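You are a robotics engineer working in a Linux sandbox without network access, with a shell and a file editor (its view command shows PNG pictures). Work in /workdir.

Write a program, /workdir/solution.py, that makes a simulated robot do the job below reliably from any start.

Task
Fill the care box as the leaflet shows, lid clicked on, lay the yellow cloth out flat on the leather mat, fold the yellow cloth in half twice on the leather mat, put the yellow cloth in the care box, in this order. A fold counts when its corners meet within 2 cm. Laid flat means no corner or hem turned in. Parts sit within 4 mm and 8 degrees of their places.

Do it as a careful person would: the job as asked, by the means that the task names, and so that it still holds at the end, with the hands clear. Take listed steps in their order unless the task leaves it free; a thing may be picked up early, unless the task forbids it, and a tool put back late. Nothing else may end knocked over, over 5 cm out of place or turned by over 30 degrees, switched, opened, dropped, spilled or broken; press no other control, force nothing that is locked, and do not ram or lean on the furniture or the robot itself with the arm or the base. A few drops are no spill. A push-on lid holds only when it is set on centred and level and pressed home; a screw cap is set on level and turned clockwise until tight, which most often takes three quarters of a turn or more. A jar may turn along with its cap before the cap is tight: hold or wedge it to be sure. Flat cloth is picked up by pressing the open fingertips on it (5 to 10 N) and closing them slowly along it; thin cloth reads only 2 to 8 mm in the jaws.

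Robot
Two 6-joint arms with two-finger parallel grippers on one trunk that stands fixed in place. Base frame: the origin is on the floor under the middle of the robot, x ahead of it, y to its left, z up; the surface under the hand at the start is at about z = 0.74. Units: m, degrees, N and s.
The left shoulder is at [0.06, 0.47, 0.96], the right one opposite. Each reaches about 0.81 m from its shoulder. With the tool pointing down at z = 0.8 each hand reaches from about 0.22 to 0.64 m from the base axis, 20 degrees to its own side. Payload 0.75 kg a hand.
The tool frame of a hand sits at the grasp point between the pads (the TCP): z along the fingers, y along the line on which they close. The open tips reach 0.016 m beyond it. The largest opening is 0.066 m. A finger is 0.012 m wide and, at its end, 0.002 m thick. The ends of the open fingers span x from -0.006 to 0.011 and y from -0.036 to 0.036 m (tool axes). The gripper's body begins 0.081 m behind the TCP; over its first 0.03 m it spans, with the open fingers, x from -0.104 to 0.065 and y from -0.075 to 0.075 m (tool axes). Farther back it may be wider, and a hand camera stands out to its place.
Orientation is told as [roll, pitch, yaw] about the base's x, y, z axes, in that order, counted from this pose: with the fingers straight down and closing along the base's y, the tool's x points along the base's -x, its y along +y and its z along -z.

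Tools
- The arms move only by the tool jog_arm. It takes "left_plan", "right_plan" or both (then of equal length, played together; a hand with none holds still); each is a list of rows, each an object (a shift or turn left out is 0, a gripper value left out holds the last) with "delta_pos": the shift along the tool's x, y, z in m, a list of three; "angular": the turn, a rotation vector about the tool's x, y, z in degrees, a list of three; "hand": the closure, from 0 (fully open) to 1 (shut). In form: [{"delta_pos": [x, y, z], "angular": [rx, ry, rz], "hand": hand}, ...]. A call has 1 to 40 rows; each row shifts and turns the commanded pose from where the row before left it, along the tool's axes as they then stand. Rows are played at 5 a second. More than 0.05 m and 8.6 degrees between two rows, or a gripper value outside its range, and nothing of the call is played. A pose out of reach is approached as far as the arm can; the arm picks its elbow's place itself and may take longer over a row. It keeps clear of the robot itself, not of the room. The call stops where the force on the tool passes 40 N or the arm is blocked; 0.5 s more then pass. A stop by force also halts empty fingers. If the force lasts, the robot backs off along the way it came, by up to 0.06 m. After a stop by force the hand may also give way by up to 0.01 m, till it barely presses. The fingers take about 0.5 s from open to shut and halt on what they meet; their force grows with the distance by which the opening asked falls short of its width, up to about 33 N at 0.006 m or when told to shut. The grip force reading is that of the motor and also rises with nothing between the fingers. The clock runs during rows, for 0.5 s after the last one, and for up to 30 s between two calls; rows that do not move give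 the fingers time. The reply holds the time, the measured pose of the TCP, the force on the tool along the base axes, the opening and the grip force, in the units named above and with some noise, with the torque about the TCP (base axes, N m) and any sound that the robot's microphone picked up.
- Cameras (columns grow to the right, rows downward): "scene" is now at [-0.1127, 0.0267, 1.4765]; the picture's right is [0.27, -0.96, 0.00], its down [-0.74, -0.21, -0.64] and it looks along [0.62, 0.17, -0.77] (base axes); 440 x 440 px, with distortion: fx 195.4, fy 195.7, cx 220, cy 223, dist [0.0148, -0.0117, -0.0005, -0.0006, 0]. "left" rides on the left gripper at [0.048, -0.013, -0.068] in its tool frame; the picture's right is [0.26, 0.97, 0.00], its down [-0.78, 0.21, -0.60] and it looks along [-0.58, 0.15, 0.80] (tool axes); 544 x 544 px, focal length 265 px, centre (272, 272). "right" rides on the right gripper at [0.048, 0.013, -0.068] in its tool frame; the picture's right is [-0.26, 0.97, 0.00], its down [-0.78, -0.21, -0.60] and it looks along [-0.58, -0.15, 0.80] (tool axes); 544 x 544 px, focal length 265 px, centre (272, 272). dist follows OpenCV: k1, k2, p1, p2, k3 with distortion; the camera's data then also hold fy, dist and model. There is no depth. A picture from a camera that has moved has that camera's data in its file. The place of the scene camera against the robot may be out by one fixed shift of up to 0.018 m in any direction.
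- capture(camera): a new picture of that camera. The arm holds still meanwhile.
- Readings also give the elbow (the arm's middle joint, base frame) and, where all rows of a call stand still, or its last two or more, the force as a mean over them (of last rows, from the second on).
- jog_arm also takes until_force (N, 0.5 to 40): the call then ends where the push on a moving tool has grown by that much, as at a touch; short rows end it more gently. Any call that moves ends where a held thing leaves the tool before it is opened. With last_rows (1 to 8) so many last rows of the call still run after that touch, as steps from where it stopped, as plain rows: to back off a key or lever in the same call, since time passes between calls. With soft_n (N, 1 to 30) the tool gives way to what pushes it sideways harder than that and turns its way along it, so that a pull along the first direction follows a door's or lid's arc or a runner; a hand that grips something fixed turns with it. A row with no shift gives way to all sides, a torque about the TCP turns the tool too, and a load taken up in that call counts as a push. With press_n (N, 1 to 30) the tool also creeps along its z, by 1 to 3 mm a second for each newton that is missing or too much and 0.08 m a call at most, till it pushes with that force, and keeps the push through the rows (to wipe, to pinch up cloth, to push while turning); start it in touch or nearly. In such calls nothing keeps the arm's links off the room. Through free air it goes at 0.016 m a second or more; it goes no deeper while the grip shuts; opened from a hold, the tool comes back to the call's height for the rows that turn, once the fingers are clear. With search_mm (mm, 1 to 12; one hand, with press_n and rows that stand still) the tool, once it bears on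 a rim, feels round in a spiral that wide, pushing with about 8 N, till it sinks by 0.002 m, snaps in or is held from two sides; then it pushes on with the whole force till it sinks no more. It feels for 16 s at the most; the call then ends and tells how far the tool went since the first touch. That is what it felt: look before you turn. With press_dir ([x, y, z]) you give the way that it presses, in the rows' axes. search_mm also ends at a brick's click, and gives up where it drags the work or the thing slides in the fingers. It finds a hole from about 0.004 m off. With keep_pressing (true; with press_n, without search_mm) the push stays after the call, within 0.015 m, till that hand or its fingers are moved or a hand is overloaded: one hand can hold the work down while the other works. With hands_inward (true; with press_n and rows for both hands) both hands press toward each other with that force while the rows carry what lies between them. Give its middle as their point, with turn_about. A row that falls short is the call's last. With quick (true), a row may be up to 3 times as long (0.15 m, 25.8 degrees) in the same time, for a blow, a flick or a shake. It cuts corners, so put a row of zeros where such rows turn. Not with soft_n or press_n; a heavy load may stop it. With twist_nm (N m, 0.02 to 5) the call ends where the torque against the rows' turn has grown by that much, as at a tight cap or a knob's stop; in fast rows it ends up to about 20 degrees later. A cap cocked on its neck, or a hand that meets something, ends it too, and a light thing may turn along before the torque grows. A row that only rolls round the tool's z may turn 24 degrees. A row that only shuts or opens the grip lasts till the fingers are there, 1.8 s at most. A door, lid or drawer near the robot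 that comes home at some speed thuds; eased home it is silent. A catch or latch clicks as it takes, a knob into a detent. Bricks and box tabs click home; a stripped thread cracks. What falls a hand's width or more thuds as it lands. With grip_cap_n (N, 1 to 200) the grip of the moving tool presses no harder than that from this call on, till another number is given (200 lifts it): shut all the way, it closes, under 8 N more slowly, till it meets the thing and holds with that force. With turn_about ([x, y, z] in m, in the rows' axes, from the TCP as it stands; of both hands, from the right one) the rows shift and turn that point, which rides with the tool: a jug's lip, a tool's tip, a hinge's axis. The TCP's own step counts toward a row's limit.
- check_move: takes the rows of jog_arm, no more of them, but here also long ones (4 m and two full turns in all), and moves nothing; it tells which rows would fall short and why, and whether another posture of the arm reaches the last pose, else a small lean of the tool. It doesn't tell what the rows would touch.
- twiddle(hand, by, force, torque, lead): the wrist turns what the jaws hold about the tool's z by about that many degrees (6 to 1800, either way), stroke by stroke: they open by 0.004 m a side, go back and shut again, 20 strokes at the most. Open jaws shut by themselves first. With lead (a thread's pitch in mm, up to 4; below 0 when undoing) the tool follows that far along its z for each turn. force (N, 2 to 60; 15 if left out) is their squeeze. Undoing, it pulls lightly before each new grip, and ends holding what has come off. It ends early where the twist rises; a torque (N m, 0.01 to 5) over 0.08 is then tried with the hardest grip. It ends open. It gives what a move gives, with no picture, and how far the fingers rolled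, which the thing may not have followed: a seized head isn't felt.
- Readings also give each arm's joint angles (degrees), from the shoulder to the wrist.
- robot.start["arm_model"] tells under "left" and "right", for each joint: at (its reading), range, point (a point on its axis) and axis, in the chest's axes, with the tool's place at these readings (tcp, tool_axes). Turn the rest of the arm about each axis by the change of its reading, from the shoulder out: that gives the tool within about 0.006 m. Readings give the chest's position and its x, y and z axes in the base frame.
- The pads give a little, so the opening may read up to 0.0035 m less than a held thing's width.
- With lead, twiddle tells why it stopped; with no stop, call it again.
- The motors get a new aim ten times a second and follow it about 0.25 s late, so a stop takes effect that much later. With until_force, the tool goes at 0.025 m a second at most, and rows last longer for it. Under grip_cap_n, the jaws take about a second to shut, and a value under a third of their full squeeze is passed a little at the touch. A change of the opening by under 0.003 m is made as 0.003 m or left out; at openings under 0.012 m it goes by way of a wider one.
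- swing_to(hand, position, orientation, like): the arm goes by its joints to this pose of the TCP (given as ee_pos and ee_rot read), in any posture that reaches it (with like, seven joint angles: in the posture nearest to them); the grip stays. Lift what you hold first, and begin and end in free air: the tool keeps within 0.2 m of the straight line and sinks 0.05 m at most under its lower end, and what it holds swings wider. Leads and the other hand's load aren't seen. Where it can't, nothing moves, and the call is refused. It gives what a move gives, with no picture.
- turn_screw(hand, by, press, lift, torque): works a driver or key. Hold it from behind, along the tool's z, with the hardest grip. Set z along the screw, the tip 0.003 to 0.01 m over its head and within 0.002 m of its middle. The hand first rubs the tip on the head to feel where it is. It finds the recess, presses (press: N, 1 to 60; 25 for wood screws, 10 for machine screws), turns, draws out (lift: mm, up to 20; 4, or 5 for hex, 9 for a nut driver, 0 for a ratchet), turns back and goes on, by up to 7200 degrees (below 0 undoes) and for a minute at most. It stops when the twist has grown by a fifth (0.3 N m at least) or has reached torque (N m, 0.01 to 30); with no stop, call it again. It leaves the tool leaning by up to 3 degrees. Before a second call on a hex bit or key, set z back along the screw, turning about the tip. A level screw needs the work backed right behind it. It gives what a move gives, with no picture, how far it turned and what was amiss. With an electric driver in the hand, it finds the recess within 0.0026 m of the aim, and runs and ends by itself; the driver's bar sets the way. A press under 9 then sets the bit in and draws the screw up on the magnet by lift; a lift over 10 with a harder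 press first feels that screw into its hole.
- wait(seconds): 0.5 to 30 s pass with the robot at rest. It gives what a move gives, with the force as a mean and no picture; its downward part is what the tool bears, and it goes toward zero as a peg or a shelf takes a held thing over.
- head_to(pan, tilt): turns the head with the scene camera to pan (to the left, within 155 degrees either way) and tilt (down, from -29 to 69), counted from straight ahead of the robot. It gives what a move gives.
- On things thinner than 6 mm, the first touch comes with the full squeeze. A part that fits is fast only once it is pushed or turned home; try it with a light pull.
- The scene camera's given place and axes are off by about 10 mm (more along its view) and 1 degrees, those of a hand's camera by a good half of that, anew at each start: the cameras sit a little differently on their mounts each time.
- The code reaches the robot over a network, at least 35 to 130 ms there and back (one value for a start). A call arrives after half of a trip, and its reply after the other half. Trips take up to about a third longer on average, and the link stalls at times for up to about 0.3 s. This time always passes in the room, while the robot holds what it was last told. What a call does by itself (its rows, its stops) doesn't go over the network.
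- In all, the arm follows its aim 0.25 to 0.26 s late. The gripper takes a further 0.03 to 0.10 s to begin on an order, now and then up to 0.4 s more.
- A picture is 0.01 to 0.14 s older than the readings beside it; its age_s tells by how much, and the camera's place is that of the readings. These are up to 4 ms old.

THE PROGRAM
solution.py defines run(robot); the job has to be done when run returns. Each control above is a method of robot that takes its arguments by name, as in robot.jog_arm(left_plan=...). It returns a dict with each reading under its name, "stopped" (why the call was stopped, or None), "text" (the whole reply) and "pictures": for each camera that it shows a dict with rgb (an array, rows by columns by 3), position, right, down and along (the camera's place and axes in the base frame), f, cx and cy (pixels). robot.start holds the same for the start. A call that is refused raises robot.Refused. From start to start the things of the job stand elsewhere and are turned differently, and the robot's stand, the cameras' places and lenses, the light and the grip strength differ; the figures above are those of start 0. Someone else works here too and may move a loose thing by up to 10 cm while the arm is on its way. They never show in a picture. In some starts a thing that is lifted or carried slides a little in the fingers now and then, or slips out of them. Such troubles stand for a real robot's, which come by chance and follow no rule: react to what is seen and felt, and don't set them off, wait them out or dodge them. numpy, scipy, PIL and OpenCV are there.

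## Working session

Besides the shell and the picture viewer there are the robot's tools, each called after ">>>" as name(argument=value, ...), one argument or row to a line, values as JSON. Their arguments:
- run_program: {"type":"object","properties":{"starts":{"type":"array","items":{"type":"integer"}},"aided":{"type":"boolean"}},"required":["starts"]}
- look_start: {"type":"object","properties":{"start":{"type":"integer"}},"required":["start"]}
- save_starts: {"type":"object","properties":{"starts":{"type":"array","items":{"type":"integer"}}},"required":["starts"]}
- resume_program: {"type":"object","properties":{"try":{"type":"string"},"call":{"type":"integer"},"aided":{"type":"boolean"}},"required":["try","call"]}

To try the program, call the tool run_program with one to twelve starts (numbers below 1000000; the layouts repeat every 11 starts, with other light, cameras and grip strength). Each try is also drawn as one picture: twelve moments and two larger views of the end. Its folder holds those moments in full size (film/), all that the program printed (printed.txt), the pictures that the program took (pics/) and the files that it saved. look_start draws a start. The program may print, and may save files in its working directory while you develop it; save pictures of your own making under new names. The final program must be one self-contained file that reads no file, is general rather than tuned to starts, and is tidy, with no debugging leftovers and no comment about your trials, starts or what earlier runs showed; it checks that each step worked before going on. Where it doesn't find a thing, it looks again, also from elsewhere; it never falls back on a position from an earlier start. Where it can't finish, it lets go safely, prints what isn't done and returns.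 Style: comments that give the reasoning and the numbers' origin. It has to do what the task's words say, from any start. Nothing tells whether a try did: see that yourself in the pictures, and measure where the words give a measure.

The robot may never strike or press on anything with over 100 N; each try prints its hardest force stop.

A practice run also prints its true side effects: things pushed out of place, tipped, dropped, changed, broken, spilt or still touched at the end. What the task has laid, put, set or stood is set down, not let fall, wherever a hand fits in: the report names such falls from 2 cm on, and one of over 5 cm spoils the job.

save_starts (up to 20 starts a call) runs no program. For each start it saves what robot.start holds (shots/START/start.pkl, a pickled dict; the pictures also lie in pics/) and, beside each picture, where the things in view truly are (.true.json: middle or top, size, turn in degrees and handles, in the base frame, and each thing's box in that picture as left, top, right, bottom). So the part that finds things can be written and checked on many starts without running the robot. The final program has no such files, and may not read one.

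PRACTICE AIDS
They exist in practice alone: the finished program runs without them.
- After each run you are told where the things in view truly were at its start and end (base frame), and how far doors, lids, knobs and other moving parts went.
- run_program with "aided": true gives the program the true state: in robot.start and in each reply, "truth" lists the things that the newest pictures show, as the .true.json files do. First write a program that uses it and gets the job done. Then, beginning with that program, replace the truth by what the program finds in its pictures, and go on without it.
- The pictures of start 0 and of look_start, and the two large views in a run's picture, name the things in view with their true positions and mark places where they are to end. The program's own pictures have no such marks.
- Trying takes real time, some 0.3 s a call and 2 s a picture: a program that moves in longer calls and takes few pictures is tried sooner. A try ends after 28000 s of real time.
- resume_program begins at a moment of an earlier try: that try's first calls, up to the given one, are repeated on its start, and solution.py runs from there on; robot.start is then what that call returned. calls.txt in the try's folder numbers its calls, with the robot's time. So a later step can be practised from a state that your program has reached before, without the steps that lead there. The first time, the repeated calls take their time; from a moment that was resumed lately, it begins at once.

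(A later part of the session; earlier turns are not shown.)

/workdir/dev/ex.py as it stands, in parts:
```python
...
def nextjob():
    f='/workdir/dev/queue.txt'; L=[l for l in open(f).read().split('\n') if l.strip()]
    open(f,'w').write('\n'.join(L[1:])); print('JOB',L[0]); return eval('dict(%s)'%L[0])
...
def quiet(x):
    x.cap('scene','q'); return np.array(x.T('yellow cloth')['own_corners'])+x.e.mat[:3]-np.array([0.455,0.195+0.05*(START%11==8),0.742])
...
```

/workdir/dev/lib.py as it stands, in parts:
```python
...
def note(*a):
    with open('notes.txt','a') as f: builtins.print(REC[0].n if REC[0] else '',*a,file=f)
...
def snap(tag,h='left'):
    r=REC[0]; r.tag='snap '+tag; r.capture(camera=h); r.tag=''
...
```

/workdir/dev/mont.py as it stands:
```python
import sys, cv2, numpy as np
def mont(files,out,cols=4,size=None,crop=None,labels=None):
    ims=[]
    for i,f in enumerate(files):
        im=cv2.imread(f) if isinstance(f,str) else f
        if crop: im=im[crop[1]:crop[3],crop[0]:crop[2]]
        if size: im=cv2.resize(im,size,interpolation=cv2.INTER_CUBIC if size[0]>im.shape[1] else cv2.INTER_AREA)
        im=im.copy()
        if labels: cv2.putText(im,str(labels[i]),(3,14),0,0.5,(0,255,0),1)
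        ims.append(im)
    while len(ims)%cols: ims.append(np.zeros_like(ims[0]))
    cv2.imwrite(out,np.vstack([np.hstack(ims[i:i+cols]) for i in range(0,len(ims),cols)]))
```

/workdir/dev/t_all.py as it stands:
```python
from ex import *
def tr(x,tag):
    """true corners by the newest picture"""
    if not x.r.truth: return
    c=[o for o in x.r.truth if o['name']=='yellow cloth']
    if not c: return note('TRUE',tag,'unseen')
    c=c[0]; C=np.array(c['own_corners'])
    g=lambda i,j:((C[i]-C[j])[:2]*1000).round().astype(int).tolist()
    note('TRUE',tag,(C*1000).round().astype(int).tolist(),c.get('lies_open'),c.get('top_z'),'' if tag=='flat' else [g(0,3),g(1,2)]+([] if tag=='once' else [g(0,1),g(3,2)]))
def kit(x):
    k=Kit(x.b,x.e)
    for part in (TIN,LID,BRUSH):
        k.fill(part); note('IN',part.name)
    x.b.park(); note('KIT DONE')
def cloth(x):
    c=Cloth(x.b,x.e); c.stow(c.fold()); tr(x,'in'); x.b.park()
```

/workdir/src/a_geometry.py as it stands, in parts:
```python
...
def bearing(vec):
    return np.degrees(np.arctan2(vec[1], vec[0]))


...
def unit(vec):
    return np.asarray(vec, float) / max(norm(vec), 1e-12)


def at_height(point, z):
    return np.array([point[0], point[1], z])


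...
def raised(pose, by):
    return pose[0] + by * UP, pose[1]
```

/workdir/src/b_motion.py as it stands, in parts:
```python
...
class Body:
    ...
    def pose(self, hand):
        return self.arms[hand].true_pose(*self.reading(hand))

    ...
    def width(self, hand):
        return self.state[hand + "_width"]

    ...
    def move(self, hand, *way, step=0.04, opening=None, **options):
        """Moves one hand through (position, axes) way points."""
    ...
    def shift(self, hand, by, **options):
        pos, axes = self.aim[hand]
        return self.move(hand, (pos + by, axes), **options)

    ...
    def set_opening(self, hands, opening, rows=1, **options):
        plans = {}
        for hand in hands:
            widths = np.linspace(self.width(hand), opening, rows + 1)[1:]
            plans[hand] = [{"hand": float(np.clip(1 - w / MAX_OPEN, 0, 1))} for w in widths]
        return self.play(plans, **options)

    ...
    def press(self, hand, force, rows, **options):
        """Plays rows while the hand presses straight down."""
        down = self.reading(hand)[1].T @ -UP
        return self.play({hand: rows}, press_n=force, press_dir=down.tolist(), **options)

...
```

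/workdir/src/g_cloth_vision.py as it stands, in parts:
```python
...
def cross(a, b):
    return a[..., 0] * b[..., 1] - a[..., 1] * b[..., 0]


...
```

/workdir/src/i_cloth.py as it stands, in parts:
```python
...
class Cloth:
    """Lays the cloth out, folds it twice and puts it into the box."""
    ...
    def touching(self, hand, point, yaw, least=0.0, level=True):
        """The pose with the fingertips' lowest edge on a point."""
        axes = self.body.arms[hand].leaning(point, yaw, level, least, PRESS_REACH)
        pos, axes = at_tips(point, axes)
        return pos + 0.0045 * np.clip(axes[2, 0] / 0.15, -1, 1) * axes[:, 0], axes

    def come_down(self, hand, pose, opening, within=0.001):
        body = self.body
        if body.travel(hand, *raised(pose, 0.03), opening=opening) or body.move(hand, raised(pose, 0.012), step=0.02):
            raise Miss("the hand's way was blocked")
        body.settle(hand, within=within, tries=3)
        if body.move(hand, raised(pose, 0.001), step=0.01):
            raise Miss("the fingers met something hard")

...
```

```bash
cd /workdir; cat src/b_motion.py; cat dev/lib.py; cat dev/t_w5.py; cat dev/t_w6.py
```

```text
# ----------------------------------------------------------------------------
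# Arms
# ----------------------------------------------------------------------------
CLEAR_Z = 0.86       # the TCP, and a part that it holds, pass over all that lies about
PARKED = {"left": np.array([0.33, 0.47, 1.08]), "right": np.array([0.33, -0.42, 1.08])}


class Arm:
    """Closed-form model of one arm, and its true pose against the read one.

    The link sizes are those of robot.start["arm_model"].  The true joint angles
    differ from the read ones by an offset each, and the fingers sit a little off
    the TCP; `offsets` holds these nine numbers, which are fitted to pictures.
    """

    UPPER, UPPER_SKEW = np.hypot(0.06, 0.3), np.degrees(np.arctan2(0.06, 0.3))
    FORE, HAND = 0.3, 0.2
    REACH = 0.588        # shoulder to wrist; straight is 0.606, where the arm is limp

    def __init__(self, side, start):
        self.side = side
        self.sign = -1.0 if side == "left" else 1.0      # the arms mirror each other
        self.shoulder = np.add(start["arm_model"][side]["point"][1], start["chest position"]).round(3)
        self.offsets = np.zeros(9)

    def forward(self, q):
        base = about_z(self.sign * q[0])
        fore = base @ about_y(q[1] + q[2])
        axes = fore @ about_z(self.sign * q[3]) @ about_y(q[4]) @ about_z(self.sign * q[5])
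        elbow = self.shoulder + self.UPPER * (base @ about_y(q[1] + self.UPPER_SKEW))[:, 2]
        return elbow + self.FORE * fore[:, 2] + self.HAND * axes[:, 2], axes

    def stretch(self, pos, axes):
        """Distance from the shoulder to the wrist."""
        return norm(pos - self.HAND * axes[:, 2] - self.shoulder)

    def inverse(self, pos, axes):
        """Joint angles with the elbow up and the forearm rolled by less than a quarter turn."""
        wrist = pos - self.HAND * axes[:, 2] - self.shoulder
        a, b = self.UPPER, self.FORE
        bend = np.arccos(np.clip((wrist @ wrist - a * a - b * b) / (2 * a * b), -1, 1))
        upper = np.degrees(np.arctan2(np.hypot(wrist[0], wrist[1]), wrist[2])
                           - np.arctan2(b * np.sin(bend), a + b * np.cos(bend)))
        bend = np.degrees(bend)
        m = (about_z(bearing(wrist)) @ about_y(upper + bend)).T @ axes
        roll = wrap(bearing(m[:, 2]), 180)
        m = about_z(-roll) @ m
        return np.array([self.sign * bearing(wrist), upper - self.UPPER_SKEW, bend + self.UPPER_SKEW,
                         self.sign * roll, bearing([m[2, 2], m[0, 2]]), self.sign * bearing([m[1, 1], m[1, 0]])])

    def shifted(self, pos, axes, by):
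        """The pose after each joint has turned `by` further."""
        q = self.inverse(pos, axes)
        (p0, a0), (p1, a1) = self.forward(q), self.forward(q + by)
        return pos + p1 - p0, a1 @ a0.T @ axes

    def true_pose(self, pos, axes):
        pos, axes = self.shifted(pos, axes, self.offsets[:6])
        return pos + axes @ self.offsets[6:], axes

    def read_pose(self, pos, axes):
        return self.shifted(pos - axes @ self.offsets[6:], axes, -self.offsets[:6])

    def outward(self, pos):
        """Bearing of a place from the shoulder."""
        return bearing(np.asarray(pos)[:2] - self.shoulder[:2])

    def reaches(self, pos, axes):
        """Within reach, with some degrees to spare.  The wrist may be straight only in the arm's plane."""
        q = self.inverse(pos, axes)
        return (0.2 < self.stretch(pos, axes) <= self.REACH and q[1] < 69 and q[4] < 120 and abs(q[5]) < 168
                and abs(q[3]) < (70 if q[4] > 15 else 3))

    def leaning(self, tip, yaw, level=False, least=0.0, reach=REACH):
        """The most upright tool axes that bring the fingertips to `tip`.

        With `level` the hand leans about its closing line only, so that both
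        fingertips are equally high.
        """
        toward = self.outward(tip)
        if level:
            toward = yaw if abs(wrap(yaw - toward)) <= 90 else yaw + 180
        for tilt in np.arange(least, 70, 1.0):
            axes = attitude(yaw, tilt, toward)
            pos = tip - TIP * axes[:, 2]
            if self.stretch(pos, axes) <= reach and self.inverse(pos, axes)[1] < 67:
                break
        return axes


class Body:
    """Moves the hands between true poses.

    jog_arm takes steps from the commanded pose, so that pose is tracked here.
    Each joint's command leads the way it goes by its friction (`lead`, -1 to 1),
    and carries a `trim` for what the readings show to be left over.
    """

    def __init__(self, robot):
        self.robot = robot
        self.state, self.heard, self.short = robot.start, "", False
        self.arms = {h: Arm(h, robot.start) for h in HANDS}
        self.command, self.aim, self.trim, self.lead, self.angles, self.pressed_at = {}, {}, {}, {}, {}, {}
        for hand in HANDS:
            self.resync(hand)

    def reading(self, hand):
        turn = Rotation.from_euler("xyz", self.state[hand + "_ee_rot"], degrees=True)
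        return np.array(self.state[hand + "_ee_pos"]), turn.as_matrix() @ FINGERS_DOWN

    def pose(self, hand):
        return self.arms[hand].true_pose(*self.reading(hand))

    def fingertips(self, hand):
        pos, axes = self.pose(hand)
        return pos + TIP * axes[:, 2]

    def width(self, hand):
        return self.state[hand + "_width"]

    def resync(self, hand):
        """After a stop the command stands where the tool does."""
        self.command[hand] = self.reading(hand)
        self.aim[hand] = self.pose(hand)
        self.angles[hand] = self.arms[hand].inverse(*self.reading(hand))
        self.trim[hand], self.lead[hand], self.pressed_at[hand] = np.zeros(6), np.zeros(6), np.inf

    def line(self, hand, start, goal, step, turn=7.0, count=None):
        """Poses along a straight line; the roll goes the way the wrist can turn."""
        arm, ends = self.arms[hand], []
        for pos, axes in (start, goal):
            yaw, tilt, toward = attitude_parts(axes)
            out = arm.outward(pos - arm.HAND * axes[:, 2])
            ends.append(np.r_[pos, out + wrap(yaw - out), tilt * heading(toward)[:2]])
        gap = ends[1] - ends[0]
        count = count or int(np.ceil(max(norm(gap[:3]) / step, norm(gap[3:]) / turn, 1)))
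        points = [ends[0] + gap * k / count for k in range(1, count + 1)]
        return [(v[:3], attitude(v[3], norm(v[4:]), bearing(v[4:]))) for v in points]

    def rows(self, hand, poses):
        """jog_arm rows for true poses; advances the tracked command."""
        arm, trim, rows = self.arms[hand], self.trim[hand], []
        for pos, axes in poses:
            self.aim[hand] = (pos, axes)
            pos, axes = arm.read_pose(pos, axes)
            angles = arm.inverse(pos, axes) + trim
            self.lead[hand] = np.clip(self.lead[hand] + wrap(angles - self.angles[hand]) / 0.2, -1, 1)
            self.angles[hand] = angles
            # The shoulder's friction and sag grow with the load, so with the reach.
            out = norm((pos - arm.shoulder)[:2])
            friction = np.array([0.08, 0.1 + 1.1 * out, 0.2, 0.15, 0.15, 0.05])
            sag = np.array([0, max(2.4 * out - 0.55, 0), 0, 0, 0, 0])
            pos, axes = arm.shifted(pos, axes, trim + self.lead[hand] * friction - sag)
            beyond = arm.stretch(pos, axes) - 0.600      # a command out of reach would be lost
            if beyond > 0:
                pos = pos - beyond * unit(pos - arm.HAND * axes[:, 2] - arm.shoulder)
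            last_pos, last_axes = self.command[hand]
            shift, turn = last_axes.T @ (pos - last_pos), rot_vec(last_axes.T @ axes)
            shift *= min(1.0, 0.049 / max(norm(shift), 1e-9))         # a row's limits
            turn *= min(1.0, np.radians(8.4) / max(norm(turn), 1e-9))
            self.command[hand] = (last_pos + last_axes @ shift, last_axes @ rot(turn))
            rows.append({"delta_pos": shift.tolist(), "angular": np.degrees(turn).tolist()})
        return rows

    def play(self, plans, **options):
        """Plays rows for one or both hands.  Returns whether they ended early."""
        count = max(len(rows) for rows in plans.values())
        for first in range(0, count, 40):
            size = min(40, count - first)
            call = {h + "_plan": (rows[first:first + size] + [{}] * size)[:size] for h, rows in plans.items()}
            self.state = self.robot.jog_arm(**call, **options)
            self.heard += self.state.get("heard") or ""
            if self.state["stopped"]:
                break
        # A row that falls short ends the call for both hands, and only the distance left over tells of it.
        # The height is not known while a press has moved the command.
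        self.short = any(norm((self.command[hand][0] - self.reading(hand)[0])
                              * [1, 1, "press_n" not in options and self.pressed_at[hand] == np.inf]) > 0.04 for hand in plans)
        if self.short and not self.state["stopped"] and "until_force" not in options: note("SHORT", [(h, (1000 * self.pose(h)[0]).round().tolist(), (1000 * self.aim[h][0]).round().tolist()) for h in plans])
        for hand in plans:
            height = self.pose(hand)[0][2]
            sunk = (height - self.aim[hand][0][2]) * UP
            if self.state["stopped"] or self.short:
                self.resync(hand)
            elif "press_n" in options or height > self.pressed_at[hand] + 0.005:
                # A press moves the command down by itself; how far past the contact shows once the hand has risen.
                self.command[hand] = self.command[hand][0] + sunk, self.command[hand][1]
                self.pressed_at[hand] = np.inf
                if "press_n" in options:
                    self.aim[hand], self.pressed_at[hand] = raised(self.aim[hand], sunk[2]), height
                    self.angles[hand] = self.arms[hand].inverse(*self.arms[hand].read_pose(*self.aim[hand])) + self.trim[hand]
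        return self.state["stopped"] or self.short

    def move(self, hand, *way, step=0.04, opening=None, **options):
        """Moves one hand through (position, axes) way points."""
        poses = []
        for pos, axes in way:
            start = poses[-1] if poses else self.aim[hand]
            poses += self.line(hand, start, (np.asarray(pos, float), axes), step)
        rows = self.rows(hand, poses)
        if opening is not None:
            rows[0]["hand"] = 1 - opening / MAX_OPEN
        return self.play({hand: rows}, **options)

    def shift(self, hand, by, **options):
        pos, axes = self.aim[hand]
        return self.move(hand, (pos + by, axes), **options)

    def move_both(self, *way, step=0.03, **options):
        """Moves both hands in step through {hand: (position, axes)} way points."""
        poses, last = {h: [] for h in HANDS}, dict(self.aim)
        for goal in way:
            goal = {h: (np.asarray(goal[h][0], float), goal[h][1]) for h in HANDS}
            count = max(len(self.line(h, last[h], goal[h], step)) for h in HANDS)
            for hand in HANDS:
                poses[hand] += self.line(hand, last[hand], goal[hand], step, count=count)
            last = goal
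        return self.play({h: self.rows(h, poses[h]) for h in HANDS}, **options)

    def settle(self, *hands, within=0.0015, tries=4):
        """Trims the command until the hands are read at their aims."""
        for _ in range(tries):
            plans = {}
            for hand in hands:
                arm, (pos, axes), (now, now_axes) = self.arms[hand], self.aim[hand], self.pose(hand)
                if norm(pos - now) > within or norm(rot_vec(axes @ now_axes.T)) > 7 * within:
                    miss = wrap(arm.inverse(pos, axes) - arm.inverse(now, now_axes))
                    self.trim[hand] = np.clip(self.trim[hand] + 0.8 * miss, -4, 4)
                    plans[hand] = self.rows(hand, [self.aim[hand]])
            if not plans:
                return
            self.play(plans)

    def set_opening(self, hands, opening, rows=1, **options):
        plans = {}
        for hand in hands:
            widths = np.linspace(self.width(hand), opening, rows + 1)[1:]
            plans[hand] = [{"hand": float(np.clip(1 - w / MAX_OPEN, 0, 1))} for w in widths]
        return self.play(plans, **options)

    def shut(self, hand, force):
        """Closes the fingers and returns the width of what they meet."""
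        self.play({hand: [{"hand": 1.0}]}, grip_cap_n=force)
        self.play({hand: [{}]})
        return self.width(hand)

    def press(self, hand, force, rows, **options):
        """Plays rows while the hand presses straight down."""
        down = self.reading(hand)[1].T @ -UP
        return self.play({hand: rows}, press_n=force, press_dir=down.tolist(), **options)

    def lower(self, hand, pose, above=0.004, within=0.001):
        """Comes down to a pose, squaring up the hand a little above it."""
        stopped = self.move(hand, raised(pose, above), step=0.02)
        self.settle(hand, within=within)
        return stopped or self.move(hand, pose, step=0.006)

    def back_off(self, *hands):
        """Lets go without flinging anything, and rises clear."""
        for hand in hands:
            self.set_opening([hand], min(self.width(hand) + 0.014, MAX_OPEN))
        apart = at_height(self.aim["left"][0] - self.aim["right"][0], 0)
        if norm(apart) < 0.25:                  # side by side, they would block each other's way up
            self.move_both({hand: (self.aim[hand][0] - 0.06 * self.arms[hand].sign * unit(apart) + 0.02 * UP, self.aim[hand][1])
                            for hand in HANDS})
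        for hand in hands:
            if self.aim[hand][0][2] < CLEAR_Z - 0.01:
                self.move(hand, (at_height(self.aim[hand][0], CLEAR_Z), self.aim[hand][1]), step=0.02)
        self.set_opening(hands, MAX_OPEN, grip_cap_n=200)

    def travel(self, hand, pos, axes, **options):
        """Goes to a pose by way of a height that clears everything on the table."""
        (now, now_axes), way = self.aim[hand], []
        if norm((pos - now)[:2]) > 0.03 or norm(rot_vec(now_axes.T @ axes)) > 0.3:
            if now[2] < CLEAR_Z - 0.01:
                way.append((at_height(now, CLEAR_Z), now_axes))
            if pos[2] < CLEAR_Z - 0.01:
                way.append((at_height(pos, CLEAR_Z), axes))
        return self.move(hand, *way, (pos, axes), **options)

    def park(self, *hands):
        """Takes the hands out of the scene camera's view of the table."""
        for attempt in range(3):
            plans = {}
            for hand in hands or HANDS:
                (now, axes), goal = self.aim[hand], (PARKED[hand], attitude(0))
                if norm(now - goal[0]) > 0.03:
                    above = at_height(now, max(now[2], CLEAR_Z + 0.04)), axes
                    if attempt:                 # it is stuck at the edge of its room: first back to the middle of it
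                        out = self.arms[hand].outward(now)
                        inside = np.clip(norm((now - self.arms[hand].shoulder)[:2]), 0.35, 0.5) * heading(out)
                        inside = at_height(self.arms[hand].shoulder + inside, above[0][2])
                        above = np.maximum(inside, [0.3, -1, 0]), attitude(out)
                    plans[hand] = self.rows(hand, self.line(hand, self.aim[hand], above, 0.04)
                                            + self.line(hand, above, goal, 0.045))
            if not plans or not self.play(plans):
                return


import sys,pickle,time,glob
import builtins
REC=[None]
def note(*a):
    with open('notes.txt','a') as f: builtins.print(REC[0].n if REC[0] else '',*a,file=f)
def probe(tag):
    r=REC[0]; r.tag='probe '+tag; r.capture(camera='scene'); r.tag=''
    c=[o for o in r.truth or [] if o['name']=='yellow cloth']
    if c:
        C=np.array(c[0]['own_corners'])*1000; g=lambda i,j:(C[i]-C[j]).round().astype(int).tolist(); note('   P',tag,'A',C[0,:2].round().astype(int).tolist(),'D',g(3,0)[:2],*(('CB',g(2,1)[:2]) if abs(C[0]-C[1]).max()>150 else ('B',g(1,0),'C',g(2,0))),round(1000*c[0]['top_z']))
def snap(tag,h='left'):
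    r=REC[0]; r.tag='snap '+tag; r.capture(camera=h); r.tag=''
def tell(tag,s):
    mm=lambda a:(1000*np.array(a)).round().astype(int).tolist()
    c=[o for o in REC[0].truth or [] if o['name']=='yellow cloth']; t=''
    if c:
        c=c[0]; C=np.array(c['own_corners'])[:,:2]; d=np.linalg.norm(C[:,None]-C,axis=2); u=np.sort(d[np.triu_indices(4,1)])
        t='TRUE %s z%d '%(c.get('lies_open'),1000*c['top_z'])+str(mm([d[0,2],d[1,3]] if tag=='taut' else u if tag=='flat' else u[:2] if tag in('once','spun') else u))
    note(tag,'%.3f'%s.share,mm(s.sides),mm(s.diagonals),s.angles.round().astype(int).tolist(),mm(s.centre[:2]),round(s.yaw),t)
for f in sorted(glob.glob('/workdir/src/[a-y]_*.py')): exec(compile(open(f).read(),f,'exec'))
np.set_printoptions(precision=3,suppress=True,linewidth=200)
sys.path.insert(0,'/workdir/dev')
from mont import mont
def load(run): return pickle.load(open(glob.glob(f'/workdir/runs/{run}/data.pkl')[0],'rb'))
def T(truth,name): return [o for o in truth if o['name']==name][0]
def rd(st,h): return np.array(st[h+'_ee_pos']),Rotation.from_euler('xyz',st[h+'_ee_rot'],degrees=True).as_matrix()@FINGERS_DOWN
def setup(d):
    st=d['start']; arms={h:Arm(h,st) for h in HANDS}
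    cams={h:Camera(st['pictures'][h],arms[h],rd(st,h)) for h in HANDS}; cams['scene']=Camera(st['pictures']['scene'])
    return arms,cams
def draw(view,pts=(),scale=2,cols=((0,255,0),(0,0,255),(255,0,0),(255,255,0))):
    im=cv2.resize(np.clip(view.rgb[...,::-1],0,255).astype(np.uint8),None,fx=scale,fy=scale,interpolation=cv2.INTER_CUBIC)
    for P,c in zip(pts,cols):
        for p in np.reshape(P,(-1,2)):
            if np.all(abs(p)<2000): cv2.circle(im,tuple(np.round(((p+0.5)*scale-0.5)*16).astype(int)),int(12*scale**0.5),c,-1,cv2.LINE_AA,4)
    return im
def views(run):
    d=load(run); arms,cams=setup(d); c=d['cal']
    for h in HANDS: arms[h].offsets=c['off'][h]
    for n,(a,b,m) in c['cams'].items(): cams[n].error=a; cams[n].grey=b; cams[n].mount=m
    for h in HANDS:
        P=[p for p in d['pics'][:18] if p['cam']==h]
        if len(P)>5: cams[h].fingers=cv2.dilate(np.float32(np.max([p['rgb'] for p in P],0).mean(2)<0.5*cams[h].grey[2]),np.ones((9,9)))
    return d,(lambda i:View(d['pics'][i],cams[d['pics'][i]['cam']]))

def tpose(d,i,name,start):
    t=[o for o in d['pics'][i]['truth'] if o['name']==name]
    if not t: return None
    t=t[0]; m=d['cal']['mat']; p=at_height(t['centre'],t['foot_top_z'][1])-[0.455,0.195+0.05*(start%11==8),0.742]
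    return np.r_[placed(m,p),t['yaw']+m[3],t['tilt'],0]

def tpose_(t,d,start):
    m=d['cal']['mat']; return placed(m,at_height(t['centre'],t['foot_top_z'][1])-[0.455,0.195+0.05*(start%11==8),0.742])
from t_all import *
def go(x):
    c=Cloth(x.b,x.e); i=START if START<11 else 11
    Kit(x.b,x.e).place_box()
    s=c.lay_out(True,2)
    Sheet.is_rectangle=lambda *a:True
    s=c.stretch(s); tell('taut',s)
    c.fold_twice(c.fold_once(s,back=0.11,end=0.085,lean=(12,20)[i%2],twist=-0.002))
from t_all import *
def pinch2(c,hand,pose,opening,force=7,rows=7,squeeze=15):
    body=c.body; c.come_down(hand,pose,opening); body.press(hand,force,[{}]*5)
    rs=[{'hand':float(1-w/MAX_OPEN)} for w in np.linspace(opening,0,rows+1)[1:]]
    if body.press(hand,force,rs+[{}],grip_cap_n=squeeze) or body.width(hand)>0.006: body.press(hand,7,[{'hand':1.0},{},{}],grip_cap_n=200)
    return body.width(hand)
def go(x):
    c=Cloth(x.b,x.e); b=x.b; J=nextjob()
    C=quiet(x); u=unit(at_height(C[1]-C[0]+C[2]-C[3],0)); left=np.cross(UP,u); mid=C.mean(0)
    for k,(site,(op,ins,force)) in enumerate(zip((0.0,0.092,-0.092),J['T'])):
        if k:
            C=quiet(x); i,j=((1,2),(0,3))[k-1]; end=(C[i]+C[j])/2; e=unit(at_height(mid-end,0)); p=end+0.063*e; l=np.cross(UP,e*np.sign(e@u))
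        else: p,l=mid,left
        p=at_height(p,c.z)-ins/1000*l
        w=pinch2(c,'left',c.touching('left',p,bearing(-l),J.get('lean',22)),op/1000,force,J.get('rows',7)); snap('s%d'%k)
        D=quiet(x); pose=b.aim['left']; b.shift('left',0.06*UP,step=0.012); snap('u%d'%k)
        note('T',op,ins,force,'w %.1f>%.1f'%(1000*w,1000*b.width('left')),((D-C)@u*1000).round().astype(int).tolist())
        b.move('left',raised(pose,0.006),step=0.012); b.set_opening(['left'],0.03,2); b.shift('left',0.04*UP,step=0.015); b.set_opening(['left'],MAX_OPEN,grip_cap_n=200)
```

```bash
cd /workdir; cat dev/t_all.py; cat dev/queue.txt; cat dev/n2.sh dev/n3.sh dev/nl.sh; sed -n 1,60p dev/k5.py; cat solution.py
```

```text
from ex import *
def tr(x,tag):
    """true corners by the newest picture"""
    if not x.r.truth: return
    c=[o for o in x.r.truth if o['name']=='yellow cloth']
    if not c: return note('TRUE',tag,'unseen')
    c=c[0]; C=np.array(c['own_corners'])
    g=lambda i,j:((C[i]-C[j])[:2]*1000).round().astype(int).tolist()
    note('TRUE',tag,(C*1000).round().astype(int).tolist(),c.get('lies_open'),c.get('top_z'),'' if tag=='flat' else [g(0,3),g(1,2)]+([] if tag=='once' else [g(0,1),g(3,2)]))
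def kit(x):
    k=Kit(x.b,x.e)
    for part in (TIN,LID,BRUSH):
        k.fill(part); note('IN',part.name)
    x.b.park(); note('KIT DONE')
def cloth(x):
    c=Cloth(x.b,x.e); c.stow(c.fold()); tr(x,'in'); x.b.park()
#!/bin/bash
# n2.sh RUN pattern [tail]: chosen notes, one line per start
for d in $(ls -d /workdir/runs/$1_start* | sort -t t -k3 -n); do echo -n "== ${d##*start}: "; grep "$2" $d/notes.txt | tail -${3:-20} | sed 's/, /,/g; s/  */ /g; s/^[0-9]* //; s/^\(once\|twice\|spun\|flat\).*TRUE/\1/; s/width 0.0*/w/; s/^P //'"; s/'//g" | cut -c1-120 | tr '\n' '|'; echo; done
#!/bin/bash
for d in $(ls -d /workdir/runs/$1_start* | sort -t t -k3 -n); do echo -n "${d##*start}: "; sed -n "/${2:-once}/,\$p" $d/notes.txt | grep -v 'File\|^    \|Traceback\|^$\|P spun\|left the tool' | sed 's/^[0-9]* *//; s/, /,/g; s/  */ /g; s/^\(spun\|once\|twice\|flat\).*TRUE [0-9.]*/\1/; s/width 0.0*/w/; s/pinch \(.\)[a-z]* \[[^]]*\]/\1/; s/P \([a-z]*\) A \[[^]]*\]/\1/' | cut -c1-75 | tr '\n' '|'; echo; done
#!/bin/bash
# nl.sh RUN [grep -v pattern]: one line per start
for d in $(ls -d /workdir/runs/$1_start* | sort -t t -k3 -n); do echo -n "== ${d##*start}: "; grep -v "File\|^    \|Traceback\|left the tool\|   pinch\|tips\|lib.Tr\|^$\|rough\|held \[\|hook\|check\|yaws\|leant${2:+\|$2}" $d/notes.txt | sed 's/np.float64//g; s/\.0,/,/g; s/\.0\]/]/g; s/, /,/g; s/  */ /g; s/; trying again//; s/SHORT.*/SHORT/; s/the force on the tool passed.*/40N/' | cut -c1-140 | sed 's/^[0-9]* take \(.\)[a-z]* \(\[[^]]*\]\) \(.\).*/\1\2\3/' | tr '\n' '|' | sed 's/|[0-9]* width 0.0*/ w/g; s/|\([0-9]* \(flat\|once\|twice\)\)/\n   \1/g'; echo; done
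"""k5.py RUNS: per run pleat close-ups and the end from above"""
import sys,re; sys.path.insert(0,'/workdir/dev')
from lib import *
ims=[];lab=[];N=int(sys.argv[4]) if len(sys.argv)>4 else 300
for r in [q for a in sys.argv[1].split(',') for q in sorted(glob.glob(f'/workdir/runs/{a}'+('' if '_' in a else '_*')))]:
    n=r.split('/')[-1]; d,V=views(n); tags=[p['tag'] for p in d['pics']]
    for t in sys.argv[2].split(','):
        if t=='end':
            if 'probe end' not in tags: ims.append(np.zeros((N,N,3),np.uint8)); lab.append(''); continue
            i=tags.index('probe end'); c=np.array(T(d['pics'][i]['truth'],'yellow cloth')['centre'])[:2]; v=V(i-1); A=Area(c-0.12,c+0.12,0.24/N)
            im=np.clip(v.flatten(v.rgb,A,0.745),0,255).astype(np.uint8)[::-1,::-1,::-1].copy(); l='end'
        elif t.startswith('S'):
            if 'probe '+t[1:] not in tags: ims.append(np.zeros((N,N,3),np.uint8)); lab.append(''); continue
            i=tags.index('probe '+t[1:]); c=V(i).project(np.array([[0.43,0.13,0.8]]))[0].astype(int); im=np.ascontiguousarray(d['pics'][i]['rgb'][c[1]-45:c[1]+45,c[0]-45:c[0]+45,::-1]); l=t
        else:
            wide=t.startswith('W'); t=t[wide:]
            if 'snap '+t not in tags: ims.append(np.zeros((N,N,3),np.uint8)); lab.append(''); continue
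            p=d['pics'][tags.index('snap '+t)]; im=(p['rgb'] if wide else p['rgb'][90:310,190:410])[...,::-1].astype(np.float32)/255
            im=(np.clip(im/np.percentile(im,99.5),0,1)**0.6*255).astype(np.uint8); l=t+' %.1f'%(1000*p['state'][p['cam']+'_width'])
        ims.append(cv2.resize(im,(N,N),interpolation=cv2.INTER_CUBIC if im.shape[0]<N else cv2.INTER_AREA)); lab.append(n.replace('start','')+' '+l)
mont(ims,'/workdir/dev/m.png',cols=int(sys.argv[3]),size=(N,N),labels=lab)
import sys; sys.path.insert(0,'/workdir/dev')
from t_w6 import *
run=main(go)
```

```bash
cd /workdir; cat dev/ex.py; cat src/a_geometry.py | sed -n 1,105p
```

```text
"""dev harness: Body+Eyes with logging, and state kept for resume_program"""
import sys; sys.path.insert(0,'/workdir/dev')
from lib import *
import lib,os,re,traceback
START=int(re.search(r'start(\d+)',os.getcwd()).group(1)) if 'start' in os.getcwd() else -1
class Rec:
    def __init__(s,robot): s.r=robot; s.start=robot.start; s.Refused=robot.Refused; s.pics=[]; s.state=robot.start; s.truth=None; s.tag=''; s.n=0; s.last={}
    def capture(s,camera):
        r=s.r.capture(camera=camera); s.n+=1; pic=r['pictures'][camera]; pic['cam']=camera; pic['tag']=s.tag or ' '.join(f.name for f in traceback.extract_stack()[-5:-2] if f.name not in('go','run','shoot'))[-22:]; pic['n']=s.n
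        pic['state']={k:v for k,v in s.state.items() if k not in('pictures','truth','text')}
        pic['truth']=s.truth=r.get('truth'); s.pics.append(pic); return r
    def __getattr__(s,k):
        f=getattr(s.r,k)
        def g(**a):
            s.n+=1; s.state=f(**a)
            if s.state.get('stopped') and 'until_force' not in a and 'search_mm' not in a: note('STOP',s.n,s.state['stopped'].split(';')[0][8:90])
            odd=[l for l in s.state.get('text','').split('\n') if l and not l.startswith(('left','right','chest','head','time','heard','stopped','stops so far'))and 'stops so far' not in l]
            if odd and not s.state.get('stopped'): note('TEXT',odd,[k for k in s.state if not k.startswith(('left','right','chest','head','t','pic','stopped'))])
            if s.state.get('heard'): note('HEARD',s.n,s.state['heard'])
            return s.state
        return g
def calstate(e): return dict(off={h:e.body.arms[h].offsets for h in HANDS},cams={n:(c.error,c.grey,getattr(c,'mount',None)) for n,c in e.cameras.items()},fingers={n:c.fingers for n,c in e.cameras.items()},mat=e.mat,box=e.box)
def restore(c,arms,cams):
    for h in HANDS: arms[h].offsets=c['off'][h]
    for n,(a,b,m) in c['cams'].items(): cams[n].error=a; cams[n].grey=b; cams[n].mount=m
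    for n,f in c.get('fingers',{}).items(): cams[n].fingers=f
class LBody(Body):
    def play(s,plans,**o):
        before={h:s.reading(h) for h in plans}; cmd={h:s.command[h] for h in plans}
        r=Body.play(s,plans,**o)
        s.__dict__.setdefault('log',[]).extend(dict(h=h,n=s.robot.n,cmd=cmd[h],before=before[h],read=s.reading(h),o=o,stop=r,rows=len(plans[h])) for h in plans)
        return r
    def settle(s,*hands,**k):
        n=s.robot.n; m0=[s.aim[h][0]-s.pose(h)[0] for h in hands]; Body.settle(s,*hands,**k)
        s.__dict__.setdefault('slog',[]).extend((h,s.robot.n-n,m,s.aim[h][0]-s.pose(h)[0],k) for h,m in zip(hands,m0))
class X:
    def __init__(s,robot,survey=False):
        s0=pickle.load(open('/workdir/shots/0/start.pkl','rb'))
        if len(robot.start.get('pictures',{}))<3:
            st=dict(robot.start)
            if 'left_ee_pos' not in st: st=dict(robot.wait(seconds=0.5))
            st['arm_model']=s0['arm_model']; st['pictures']=s0['pictures']; robot.start=st
        s.r=REC[0]=Rec(robot); lib.print=note; s.b=LBody(s.r); s.e=Eyes(s.b); f=f'/workdir/dev/cal/{START}.pkl'
        if os.path.exists(f) and not survey:
            c=pickle.load(open(f,'rb')); restore(c,s.b.arms,s.e.cameras); s.e.mat=c['mat']; s.e.box=c['box']
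            for h in HANDS: s.b.resync(h)
            s.b.park() if robot.start['time']==0 else 0
            if robot.start['time']==0: s.b.state=s.r.head_to(pan=12,tilt=53)
        else:
            s.e.survey(); pickle.dump(calstate(s.e),open(f,"wb"))
    def cap(s,cam,tag=''):
        s.r.tag=tag; v=View(s.r.capture(camera=cam)['pictures'][cam],s.e.cameras[cam]); s.r.tag=''; return v
    def T(s,name): return T(s.r.truth,name)
    def cloth(s,tag=''):
        s.cap('scene',tag); c=s.T('yellow cloth'); C=np.array(c['own_corners'])
        print(s.r.n,tag,'cloth',(C*1000).round().astype(int).tolist(),c.get('lies_open'),c.get('top_z'),{k:v for k,v in c.items() if k not in('own_corners','lies_open','top_z','name','corners','box','centre')} or '')
        s.off=s.e.mat[:3]-np.array([0.455,0.195+0.05*(START%11==8),0.742]); return C+s.off[:C.shape[1]]
    def st(s,h,tag=''):
        S=s.b.state; print(s.r.n,tag,h,'t',S['time'],'tip',s.b.fingertips(h),'F',S[h+'_wrist_force'],'w',S[h+'_width'],S[h+'_finger_force'],{k:v for k,v in S.items() if not k.startswith(('left','right','chest','head','t','pic','stopped'))} or '')
    def save(s): pickle.dump({'pics':s.r.pics,'start':s.r.start,'cal':calstate(s.e),'log':s.b.__dict__.get('log'),'slog':s.b.__dict__.get('slog')},open('data.pkl','wb'))
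    def P(s,h,tip,yaw,least=0,R=None,level=False):
        tip=np.array(tip,float); R=s.b.arms[h].leaning(tip,yaw,level,least) if R is None else R; return tip-TIP*R[:,2],R
def main(go,**k):
    def run(robot):
        x=X(robot,**k)
        try: go(x)
        except Exception as e: note(traceback.format_exc()); print(repr(e))
        finally: x.save()
    return run
def pinch(x,h,p,yaw,w=0.036,zt=0.741,press=6,n=6,cap=False,R=None,least=0,roll=0,sweep=0,soft=None,tag='',gcap=200,wend=0.0):
    b=x.b; A=b.arms[h]; A.REACH=0.575; pos,R=x.P(h,at_height(p,zt),yaw,R=R,level=True,least=least); del A.REACH
    R=R@rot([np.radians(roll-sweep),0,0]); cx=0.004-0.0045*np.clip(R[2,0]/0.15,-1,1); pos=at_height(p,zt)-TIP*R[:,2]-cx*R[:,0]
    b.travel(h,pos+0.03*UP,R,opening=w); b.move(h,(pos+0.012*UP,R),step=0.02); b.settle(h,within=0.001,tries=3)
    b.move(h,(pos+0.001*UP,R),step=0.01)
    o=dict(press_n=press,press_dir=(R.T@-UP).tolist())
    if soft: o['soft_n']=soft
    b.play({h:[{}]*5},**o)
    a=b.pose(h)[1]; t0=b.fingertips(h)+cx*a[:,0]; F=b.state[h+'_wrist_force'][2]
    if cap==True: x.cap(h,'pressed')
    o.pop('soft_n',0); w0=b.width(h)
    rows=[{'hand':float(1-(wend+(w0-wend)*(1-k/n))/MAX_OPEN)} for k in range(1,n+1)]; o['grip_cap_n']=gcap
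    if sweep:
        for r in rows[:n*2//3]: r['angular']=[2*sweep/(n*2//3),0,0]
        o['turn_about']=[0,0,TIP]
    if b.play({h:rows},**o): b.play({h:[rows[-1],{}]},**o)
    a2=b.pose(h)[1]
    print(x.r.n,tag,h[0],'tilt %.0f roll %.1f>%.1f'%(attitude_parts(R)[1],-np.degrees(a[2,1]),-np.degrees(a2[2,1])),(1000*(t0-at_height(p,zt))).round().astype(int),'F',F,'W',b.width(h),b.state[h+'_finger_force'])
    if cap: x.cap(h,tag or 'closed')
    return 0.0007<b.width(h)<0.025
def tipdir(x,view,c,z=0.742,r=0.03):
    """dev: direction in which the corner at c points, from the cloth mask"""
    a=np.arange(0,360,3.); P=at_height(c,z)+r*np.stack([heading(t) for t in a]); m=sample(view.mask('cloth'),view.project(P))
    v=(m[:,None]*np.stack([heading(t) for t in a])).sum(0); return bearing(-v),m.mean()*360
def pickyaw(x,h,p,d):
    out=x.b.arms[h].outward(p); return min((d+180,d),key=lambda y:abs(wrap(y-out))-(40 if y==d+180 else 0))
def release(x,hands,w=0.03,up=0.05):
    b=x.b; b.set_opening(hands,w,3)
    b.play({h:b.rows(h,b.line(h,b.aim[h],(b.aim[h][0]+up*UP,b.aim[h][1]),0.015)) for h in hands})

def getcorner(x,h,c,dist=0.22):
    v=x.e.look(h,at_height(c,0.742),dist); cs=seen_corners(v,Area.around(c,0.12,0.0007),0.742)
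    k=min(cs,key=lambda k:norm((k.tip-at_height(c,0.742))[:2])); print('corner',k.tip,[round(bearing(a)) for a in k.hems],np.round(k.lengths,3)); return k
def hempinch(x,h,k,i,w=0.05,along=None,inn=0.012,**o):
    p=k.tip+(along or w/2+0.009)*k.hems[i]+inn*k.hems[1-i]; yaw=bearing(k.hems[i])+90; out=x.b.arms[h].outward(p)
    yaw=out+wrap(yaw-out,180); return pinch(x,h,p,yaw,w=w,**o)
def two(x,xx,z,yc,d,yl=0,yr=0): return {'left':x.P('left',[xx,yc+d/2,z],yl),'right':x.P('right',[xx,yc-d/2,z],yr)}

def mk(C,i):
    """corner object from true corners"""
    t=at_height(C[i],0.743); return Corner(t,[unit(at_height(C[(i+d)%4]-C[i],0)) for d in(1,-1)],[.3,.3])
def top(x,tag,c=(0.41,0.19),dist=0.42):
    x.b.park('right'); x.r.tag=tag; v=x.e.look('left',at_height(c,0.74),dist,yaw=0,tilt=-8); x.r.tag=''; return v
def slide(x,h,p0,p1,zt=0.744,press=4,w=0.0,yaw=None,tag=''):
    b=x.b; A=b.arms[h]; A.REACH=0.57; p0=at_height(p0,zt); p1=at_height(p1,zt)
    yaw=A.outward(p0) if yaw is None else yaw
    far=max((p0,p1),key=lambda p:norm((p-A.shoulder)[:2])); R=A.leaning(far,yaw,w>0); del A.REACH
    cx=0.004-0.0045*np.clip(R[2,0]/0.15,-1,1); pos=p0-TIP*R[:,2]-cx*R[:,0]
    b.travel(h,pos+0.03*UP,R,opening=w); b.move(h,(pos+0.008*UP,R),step=0.02); b.settle(h,within=0.002,tries=2); b.move(h,(pos+0.001*UP,R),step=0.01)
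    o=dict(press_n=press,press_dir=(R.T@-UP).tolist()); n=int(np.ceil(norm(p1-p0)/0.006))
    b.play({h:[{}]*3+[{'delta_pos':(R.T@(p1-p0)/n).tolist()}]*n},**o)
    t=b.fingertips(h)+cx*R[:,0]; print(x.r.n,tag,'slide miss',(1000*(t-p1)).round(),b.state[h+'_wrist_force'])
    b.shift(h,0.03*UP,step=0.015)
def nextjob():
    f='/workdir/dev/queue.txt'; L=[l for l in open(f).read().split('\n') if l.strip()]
    open(f,'w').write('\n'.join(L[1:])); print('JOB',L[0]); return eval('dict(%s)'%L[0])
def laydown(x,hands,v,theta,L=0.135,end=0.012,drag=0.0,log=True,top=0.165,back=0,th0=0):
    """hands hold a crest; lift, then lay down moving along v"""
    b=x.b; p0={h:(b.fingertips(h),b.pose(h)[1]) for h in hands}; ax=np.cross(UP,v)
    def at(d,z,th=0):
        g={}
        for h in hands:
            R=rot(np.radians(th)*ax)@p0[h][1]; g[h]=(p0[h][0]+(d-back*(z!=top or d!=0))*v+z*UP-TIP*R[:,2],R)
        return g
    def go(*way,step):
        if len(hands)==2: b.move_both(*way,step=step)
        else: b.move(hands[0],*[w[hands[0]] for w in way],step=step)
    go(at(0,top),step=0.015)
    if log: x.cloth('up')
    go(at(1e-6,top-0.005,th0),*[at(0.01+(L+drag-0.01)*t,L+(end-L)*t,th0+(theta-th0)*t) for t in np.linspace(0,1,6)],step=0.012)
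    print('lag',[((b.aim[h][0]-b.pose(h)[0])*1000).round().tolist() for h in hands],[b.width(h) for h in hands])
    if log: x.cloth('down')
def letgo(x,hands,w=0.02,back=0.04):
    b=x.b; b.set_opening(hands,w,3)
    b.play({h:b.rows(h,b.line(h,b.aim[h],(b.aim[h][0]-back*b.aim[h][1][:,2],b.aim[h][1]),0.012)) for h in hands})
def gaps(C,pairs): print('gaps',[((C[i]-C[j])[:2]*1000).round().astype(int).tolist() for i,j in pairs])
def scoop(x,h,p,d,lean=45,w=0.025,run=0.035,before=0.012,press=5,zt=0.742,flip=False,cap=True,close=True,step=0.004,spin=0,tag=''):
    """lower finger slides on the mat along d, starting `before` ahead of edge point p"""
    b=x.b; d=unit(at_height(d,0)); out=b.arms[h].outward(p); yaw=out+wrap(bearing(d)+90-out,180)+180*flip
    R=attitude(yaw+spin,lean,bearing(d)); s=-np.sign(R[2,1])
    off=np.array([0.004,s*(w/2+0.002),TIP]); pos=at_height(p,zt)-before*d-R@off
    b.travel(h,pos+0.02*UP,R,opening=w); b.move(h,(pos+0.008*UP,R),step=0.02); b.settle(h,within=0.002,tries=2); b.move(h,(pos+0.001*UP,R),step=0.01)
    o=dict(press_n=press,press_dir=(R.T@-UP).tolist()); n=int(np.ceil(run/step))
    b.play({h:[{}]*3+[{'delta_pos':(R.T@d*run/n).tolist()}]*n},**o)
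    a,A=b.pose(h); print('scoop',tag,((a+A@off-at_height(p,zt))*1000).round(),b.state[h+'_wrist_force'])
    if cap: x.cap(h,tag)
    if not close: return
    n=4; b.play({h:[{'hand':float(1-w*(1-k/n)/MAX_OPEN),'delta_pos':[0,s*w/2/n*0.9,0]} for k in range(1,n+1)]+[{}]}); print('W',b.width(h)); b.resync(h)

def quiet(x):
    x.cap('scene','q'); return np.array(x.T('yellow cloth')['own_corners'])+x.e.mat[:3]-np.array([0.455,0.195+0.05*(START%11==8),0.742])
def edgegrip(x,h,p,d,w=0.044,gap=0.004,pin=0.0,press=8,zt=0.743,roll=1.5,gcap=5,n=6,flip=False,lean=0,cap=True,tag=''):
    """outer finger on the mat `gap` outside edge point p, inner finger on the cloth; d points inward"""
    b=x.b; A=b.arms[h]; d=unit(at_height(d,0)); out=A.outward(p); yaw=out+wrap(bearing(d)+90-out,180)+180*flip
    c=at_height(p,zt)+(w/2-gap)*d; A.REACH=0.575; R=A.leaning(c,yaw,True,lean); del A.REACH
    R=rot(np.radians(-roll)*np.cross(UP,d))@R; cx=0.004-0.0045*np.clip(R[2,0]/0.15,-1,1); pos=c-TIP*R[:,2]-cx*R[:,0]
    b.travel(h,pos+0.03*UP,R,opening=w); b.move(h,(pos+0.012*UP,R),step=0.02); b.settle(h,within=0.001,tries=3); b.move(h,(pos+0.001*UP,R),step=0.01)
    o=dict(press_n=press,press_dir=(R.T@-UP).tolist()); b.play({h:[{}]*5},**o); t0=b.fingertips(h)+cx*R[:,0]
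    if cap: x.cap(h,'pressed')
    w0=b.width(h); rows=[{'hand':float(1-w0*(1-k/n)/MAX_OPEN),'delta_pos':(R.T@d*pin*w/2/n).tolist()} for k in range(1,n+1)]; o['grip_cap_n']=gcap
    if b.play({h:rows+[{}]},**o): b.play({h:[{'hand':1.0},{}]},**o)
    print(x.r.n,tag,h[0],'tilt %.0f'%attitude_parts(R)[1],(1000*(t0-c)).round(),'moved',(1000*(b.fingertips(h)+cx*R[:,0]-t0)@d).round(),'W',b.width(h),b.state[h+'_finger_force'])
    if cap: x.cap(h,'closed')
    return 0.0007<b.width(h)<0.025
def carry(x,h,p1,R1,height,n=10,step=0.015):
    b=x.b; p0,R0=b.fingertips(h),b.pose(h)[1]; way=[]; rv=rot_vec(R1@R0.T)
    for t in np.linspace(0,1,n+1)[1:]:
        R=rot(rv*t)@R0; p=p0+(p1-p0)*(1-np.cos(np.pi*t))/2+height*np.sin(np.pi*t)*UP; way.append((p-TIP*R[:,2],R))
    return way
def spin(x,h,c0,c1,yaw0,by,w=0.066,press=4,zt=0.75):
    b=x.b; R=attitude(yaw0); pos=at_height(c0,zt)+TIP*UP-0.004*R[:,0]
    b.travel(h,pos+0.03*UP,R,opening=w); b.move(h,(pos+0.008*UP,R),step=0.02); b.settle(h,within=0.002,tries=2); b.move(h,(pos,R),step=0.01)
    n=int(np.ceil(max(abs(by)/6,norm(np.subtract(c1,c0)[:2])/0.006))); rows=[{}]*3; d=at_height(np.subtract(c1,c0),0)/n
    for k in range(n): rows.append({'delta_pos':(attitude(yaw0+by*k/n).T@d).tolist(),'angular':[0,0,-by/n]})
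    b.play({h:rows},press_n=press); print('spin',b.fingertips(h),np.round(attitude_parts(b.pose(h)[1])),b.state[h+'_wrist_force'])
    b.shift(h,0.04*UP,step=0.015)
import copy
import itertools

import cv2
import numpy as np
from scipy import ndimage
from scipy.optimize import least_squares
from scipy.spatial.transform import Rotation

# ----------------------------------------------------------------------------
# Geometry helpers.  Lengths are metres, angles degrees unless a name says rad.
# ----------------------------------------------------------------------------
UP = np.array([0.0, 0.0, 1.0])
FINGERS_DOWN = np.diag([-1.0, 1.0, -1.0])      # tool axes at roll, pitch, yaw = 0
HANDS = ("left", "right")
TIP = 0.016                                    # fingertips beyond the TCP
PAD = np.array([0.004, 0.0, TIP])              # the middle between the fingertips, in tool axes
MAX_OPEN = 0.066


class Trouble(Exception):
    """A step cannot be finished."""


class Miss(Exception):
    """One attempt at a step went wrong; the step is begun again."""


def rot(vec_rad):
    """Rotation matrix of a rotation vector."""
    x, y, z = vec_rad
    angle = np.sqrt(x * x + y * y + z * z)
    if angle < 1e-12:
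        return np.eye(3)
    k = np.array([[0, -z, y], [z, 0, -x], [-y, x, 0]]) / angle
    return np.eye(3) + np.sin(angle) * k + (1 - np.cos(angle)) * k @ k


def rot_vec(matrix):
    return Rotation.from_matrix(matrix).as_rotvec()


def about_z(deg):
    c, s = np.cos(np.radians(deg)), np.sin(np.radians(deg))
    return np.array([[c, -s, 0], [s, c, 0], [0, 0, 1.0]])


def about_y(deg):
    c, s = np.cos(np.radians(deg)), np.sin(np.radians(deg))
    return np.array([[c, 0, s], [0, 1.0, 0], [-s, 0, c]])


def heading(deg):
    """Level unit vector."""
    return about_z(deg)[:, 0]


def bearing(vec):
    return np.degrees(np.arctan2(vec[1], vec[0]))


def wrap(deg, period=360.0):
    return (deg + period / 2) % period - period / 2


def norm(vec):
    return float(np.linalg.norm(vec))


def unit(vec):
    return np.asarray(vec, float) / max(norm(vec), 1e-12)


def at_height(point, z):
    return np.array([point[0], point[1], z])


def meeting_point(lines):
    """The point nearest to some lines, each given by two of its points."""
    across = [np.eye(3) - np.outer(unit(b - a), unit(b - a)) for a, b in lines]
    return np.linalg.solve(sum(across), sum(m @ a for m, (a, _) in zip(across, lines)))


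def attitude(yaw, tilt=0.0, toward=0.0):
    """Tool axes: turned by yaw, then leant so that the fingers point `toward`."""
    return about_z(toward) @ about_y(-tilt) @ about_z(yaw - toward) @ FINGERS_DOWN


def attitude_parts(axes):
    """The inverse of attitude()."""
    tilt = np.degrees(np.arccos(np.clip(-axes[2, 2], -1, 1)))
    toward = bearing(axes[:, 2])
    upright = about_z(toward) @ about_y(tilt) @ about_z(-toward) @ axes
    return bearing(-upright[:, 0]), tilt, toward


def at_tips(point, axes):
    """The pose that has its fingertips at a point."""
    return np.asarray(point, float) - axes @ PAD, axes


def raised(pose, by):
    return pose[0] + by * UP, pose[1]
```

```bash
cd /workdir; cat > dev/t_w6.py <<'EOF'
from t_all import *
def pinch3(c,hand,pose,opening,stop,force=7,rows=5,squeeze=15,rise=0.004,tag=''):
    body=c.body; c.come_down(hand,pose,opening); body.press(hand,force,[{}]*5)
    rs=[{'hand':float(1-w/MAX_OPEN)} for w in np.linspace(opening,stop,rows+1)[1:]]
    body.press(hand,force,rs+[{}],grip_cap_n=200)
    z0=body.pose(hand)[0][2]
    if tag: snap('g'+tag)
    if stop>0:
        body.move(hand,raised(body.aim[hand],rise),step=0.01)
        k=0
        while body.pose(hand)[0][2]<z0+0.0015 and k<4: body.move(hand,raised(body.aim[hand],0.003),step=0.01); k+=1
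        note('   rose',k,round(1000*(body.pose(hand)[0][2]-z0),1))
        body.set_opening([hand],0.0,2)
    if body.width(hand)>0.006: body.set_opening([hand],0.0,2)
    return body.width(hand)
def go(x):
    c=Cloth(x.b,x.e); b=x.b; J=nextjob()
    C=quiet(x); u=unit(at_height(C[1]-C[0]+C[2]-C[3],0)); left=np.cross(UP,u); mid=C.mean(0)
    for k,(site,(op,ins,stop)) in enumerate(zip((0.0,0.092,-0.092),J['T'])):
        if k:
            C=quiet(x); i,j=((1,2),(0,3))[k-1]; end=(C[i]+C[j])/2; e=unit(at_height(mid-end,0)); p=end+0.063*e; l=np.cross(UP,e*np.sign(e@u))
        else: p,l=mid,left
        p=at_height(p,c.z)-ins/1000*l
        w=pinch3(c,'left',c.touching('left',p,bearing(-l),J.get('lean',22)),op/1000,stop/1000,J.get('force',7),J.get('rows',5),tag=str(k)); snap('s%d'%k)
        D=quiet(x); pose=b.aim['left']; b.shift('left',0.06*UP,step=0.012); snap('u%d'%k)
        note('T',op,ins,stop,'w %.1f>%.1f'%(1000*w,1000*b.width('left')),((D-C)@u*1000).round().astype(int).tolist())
        b.move('left',raised(pose,0.006),step=0.012); b.set_opening(['left'],0.03,2); b.shift('left',0.04*UP,step=0.015); b.set_opening(['left'],MAX_OPEN,grip_cap_n=200)
EOF
cat > dev/queue.txt <<'EOF'
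T=[(60,13,26)]*3
T=[(64,13,28)]*3
T=[(60,13,26)]*3
EOF
ls runs | tail -5
```

```text
137_start8
137_start9
138_start5
139_start9
140_start9
```

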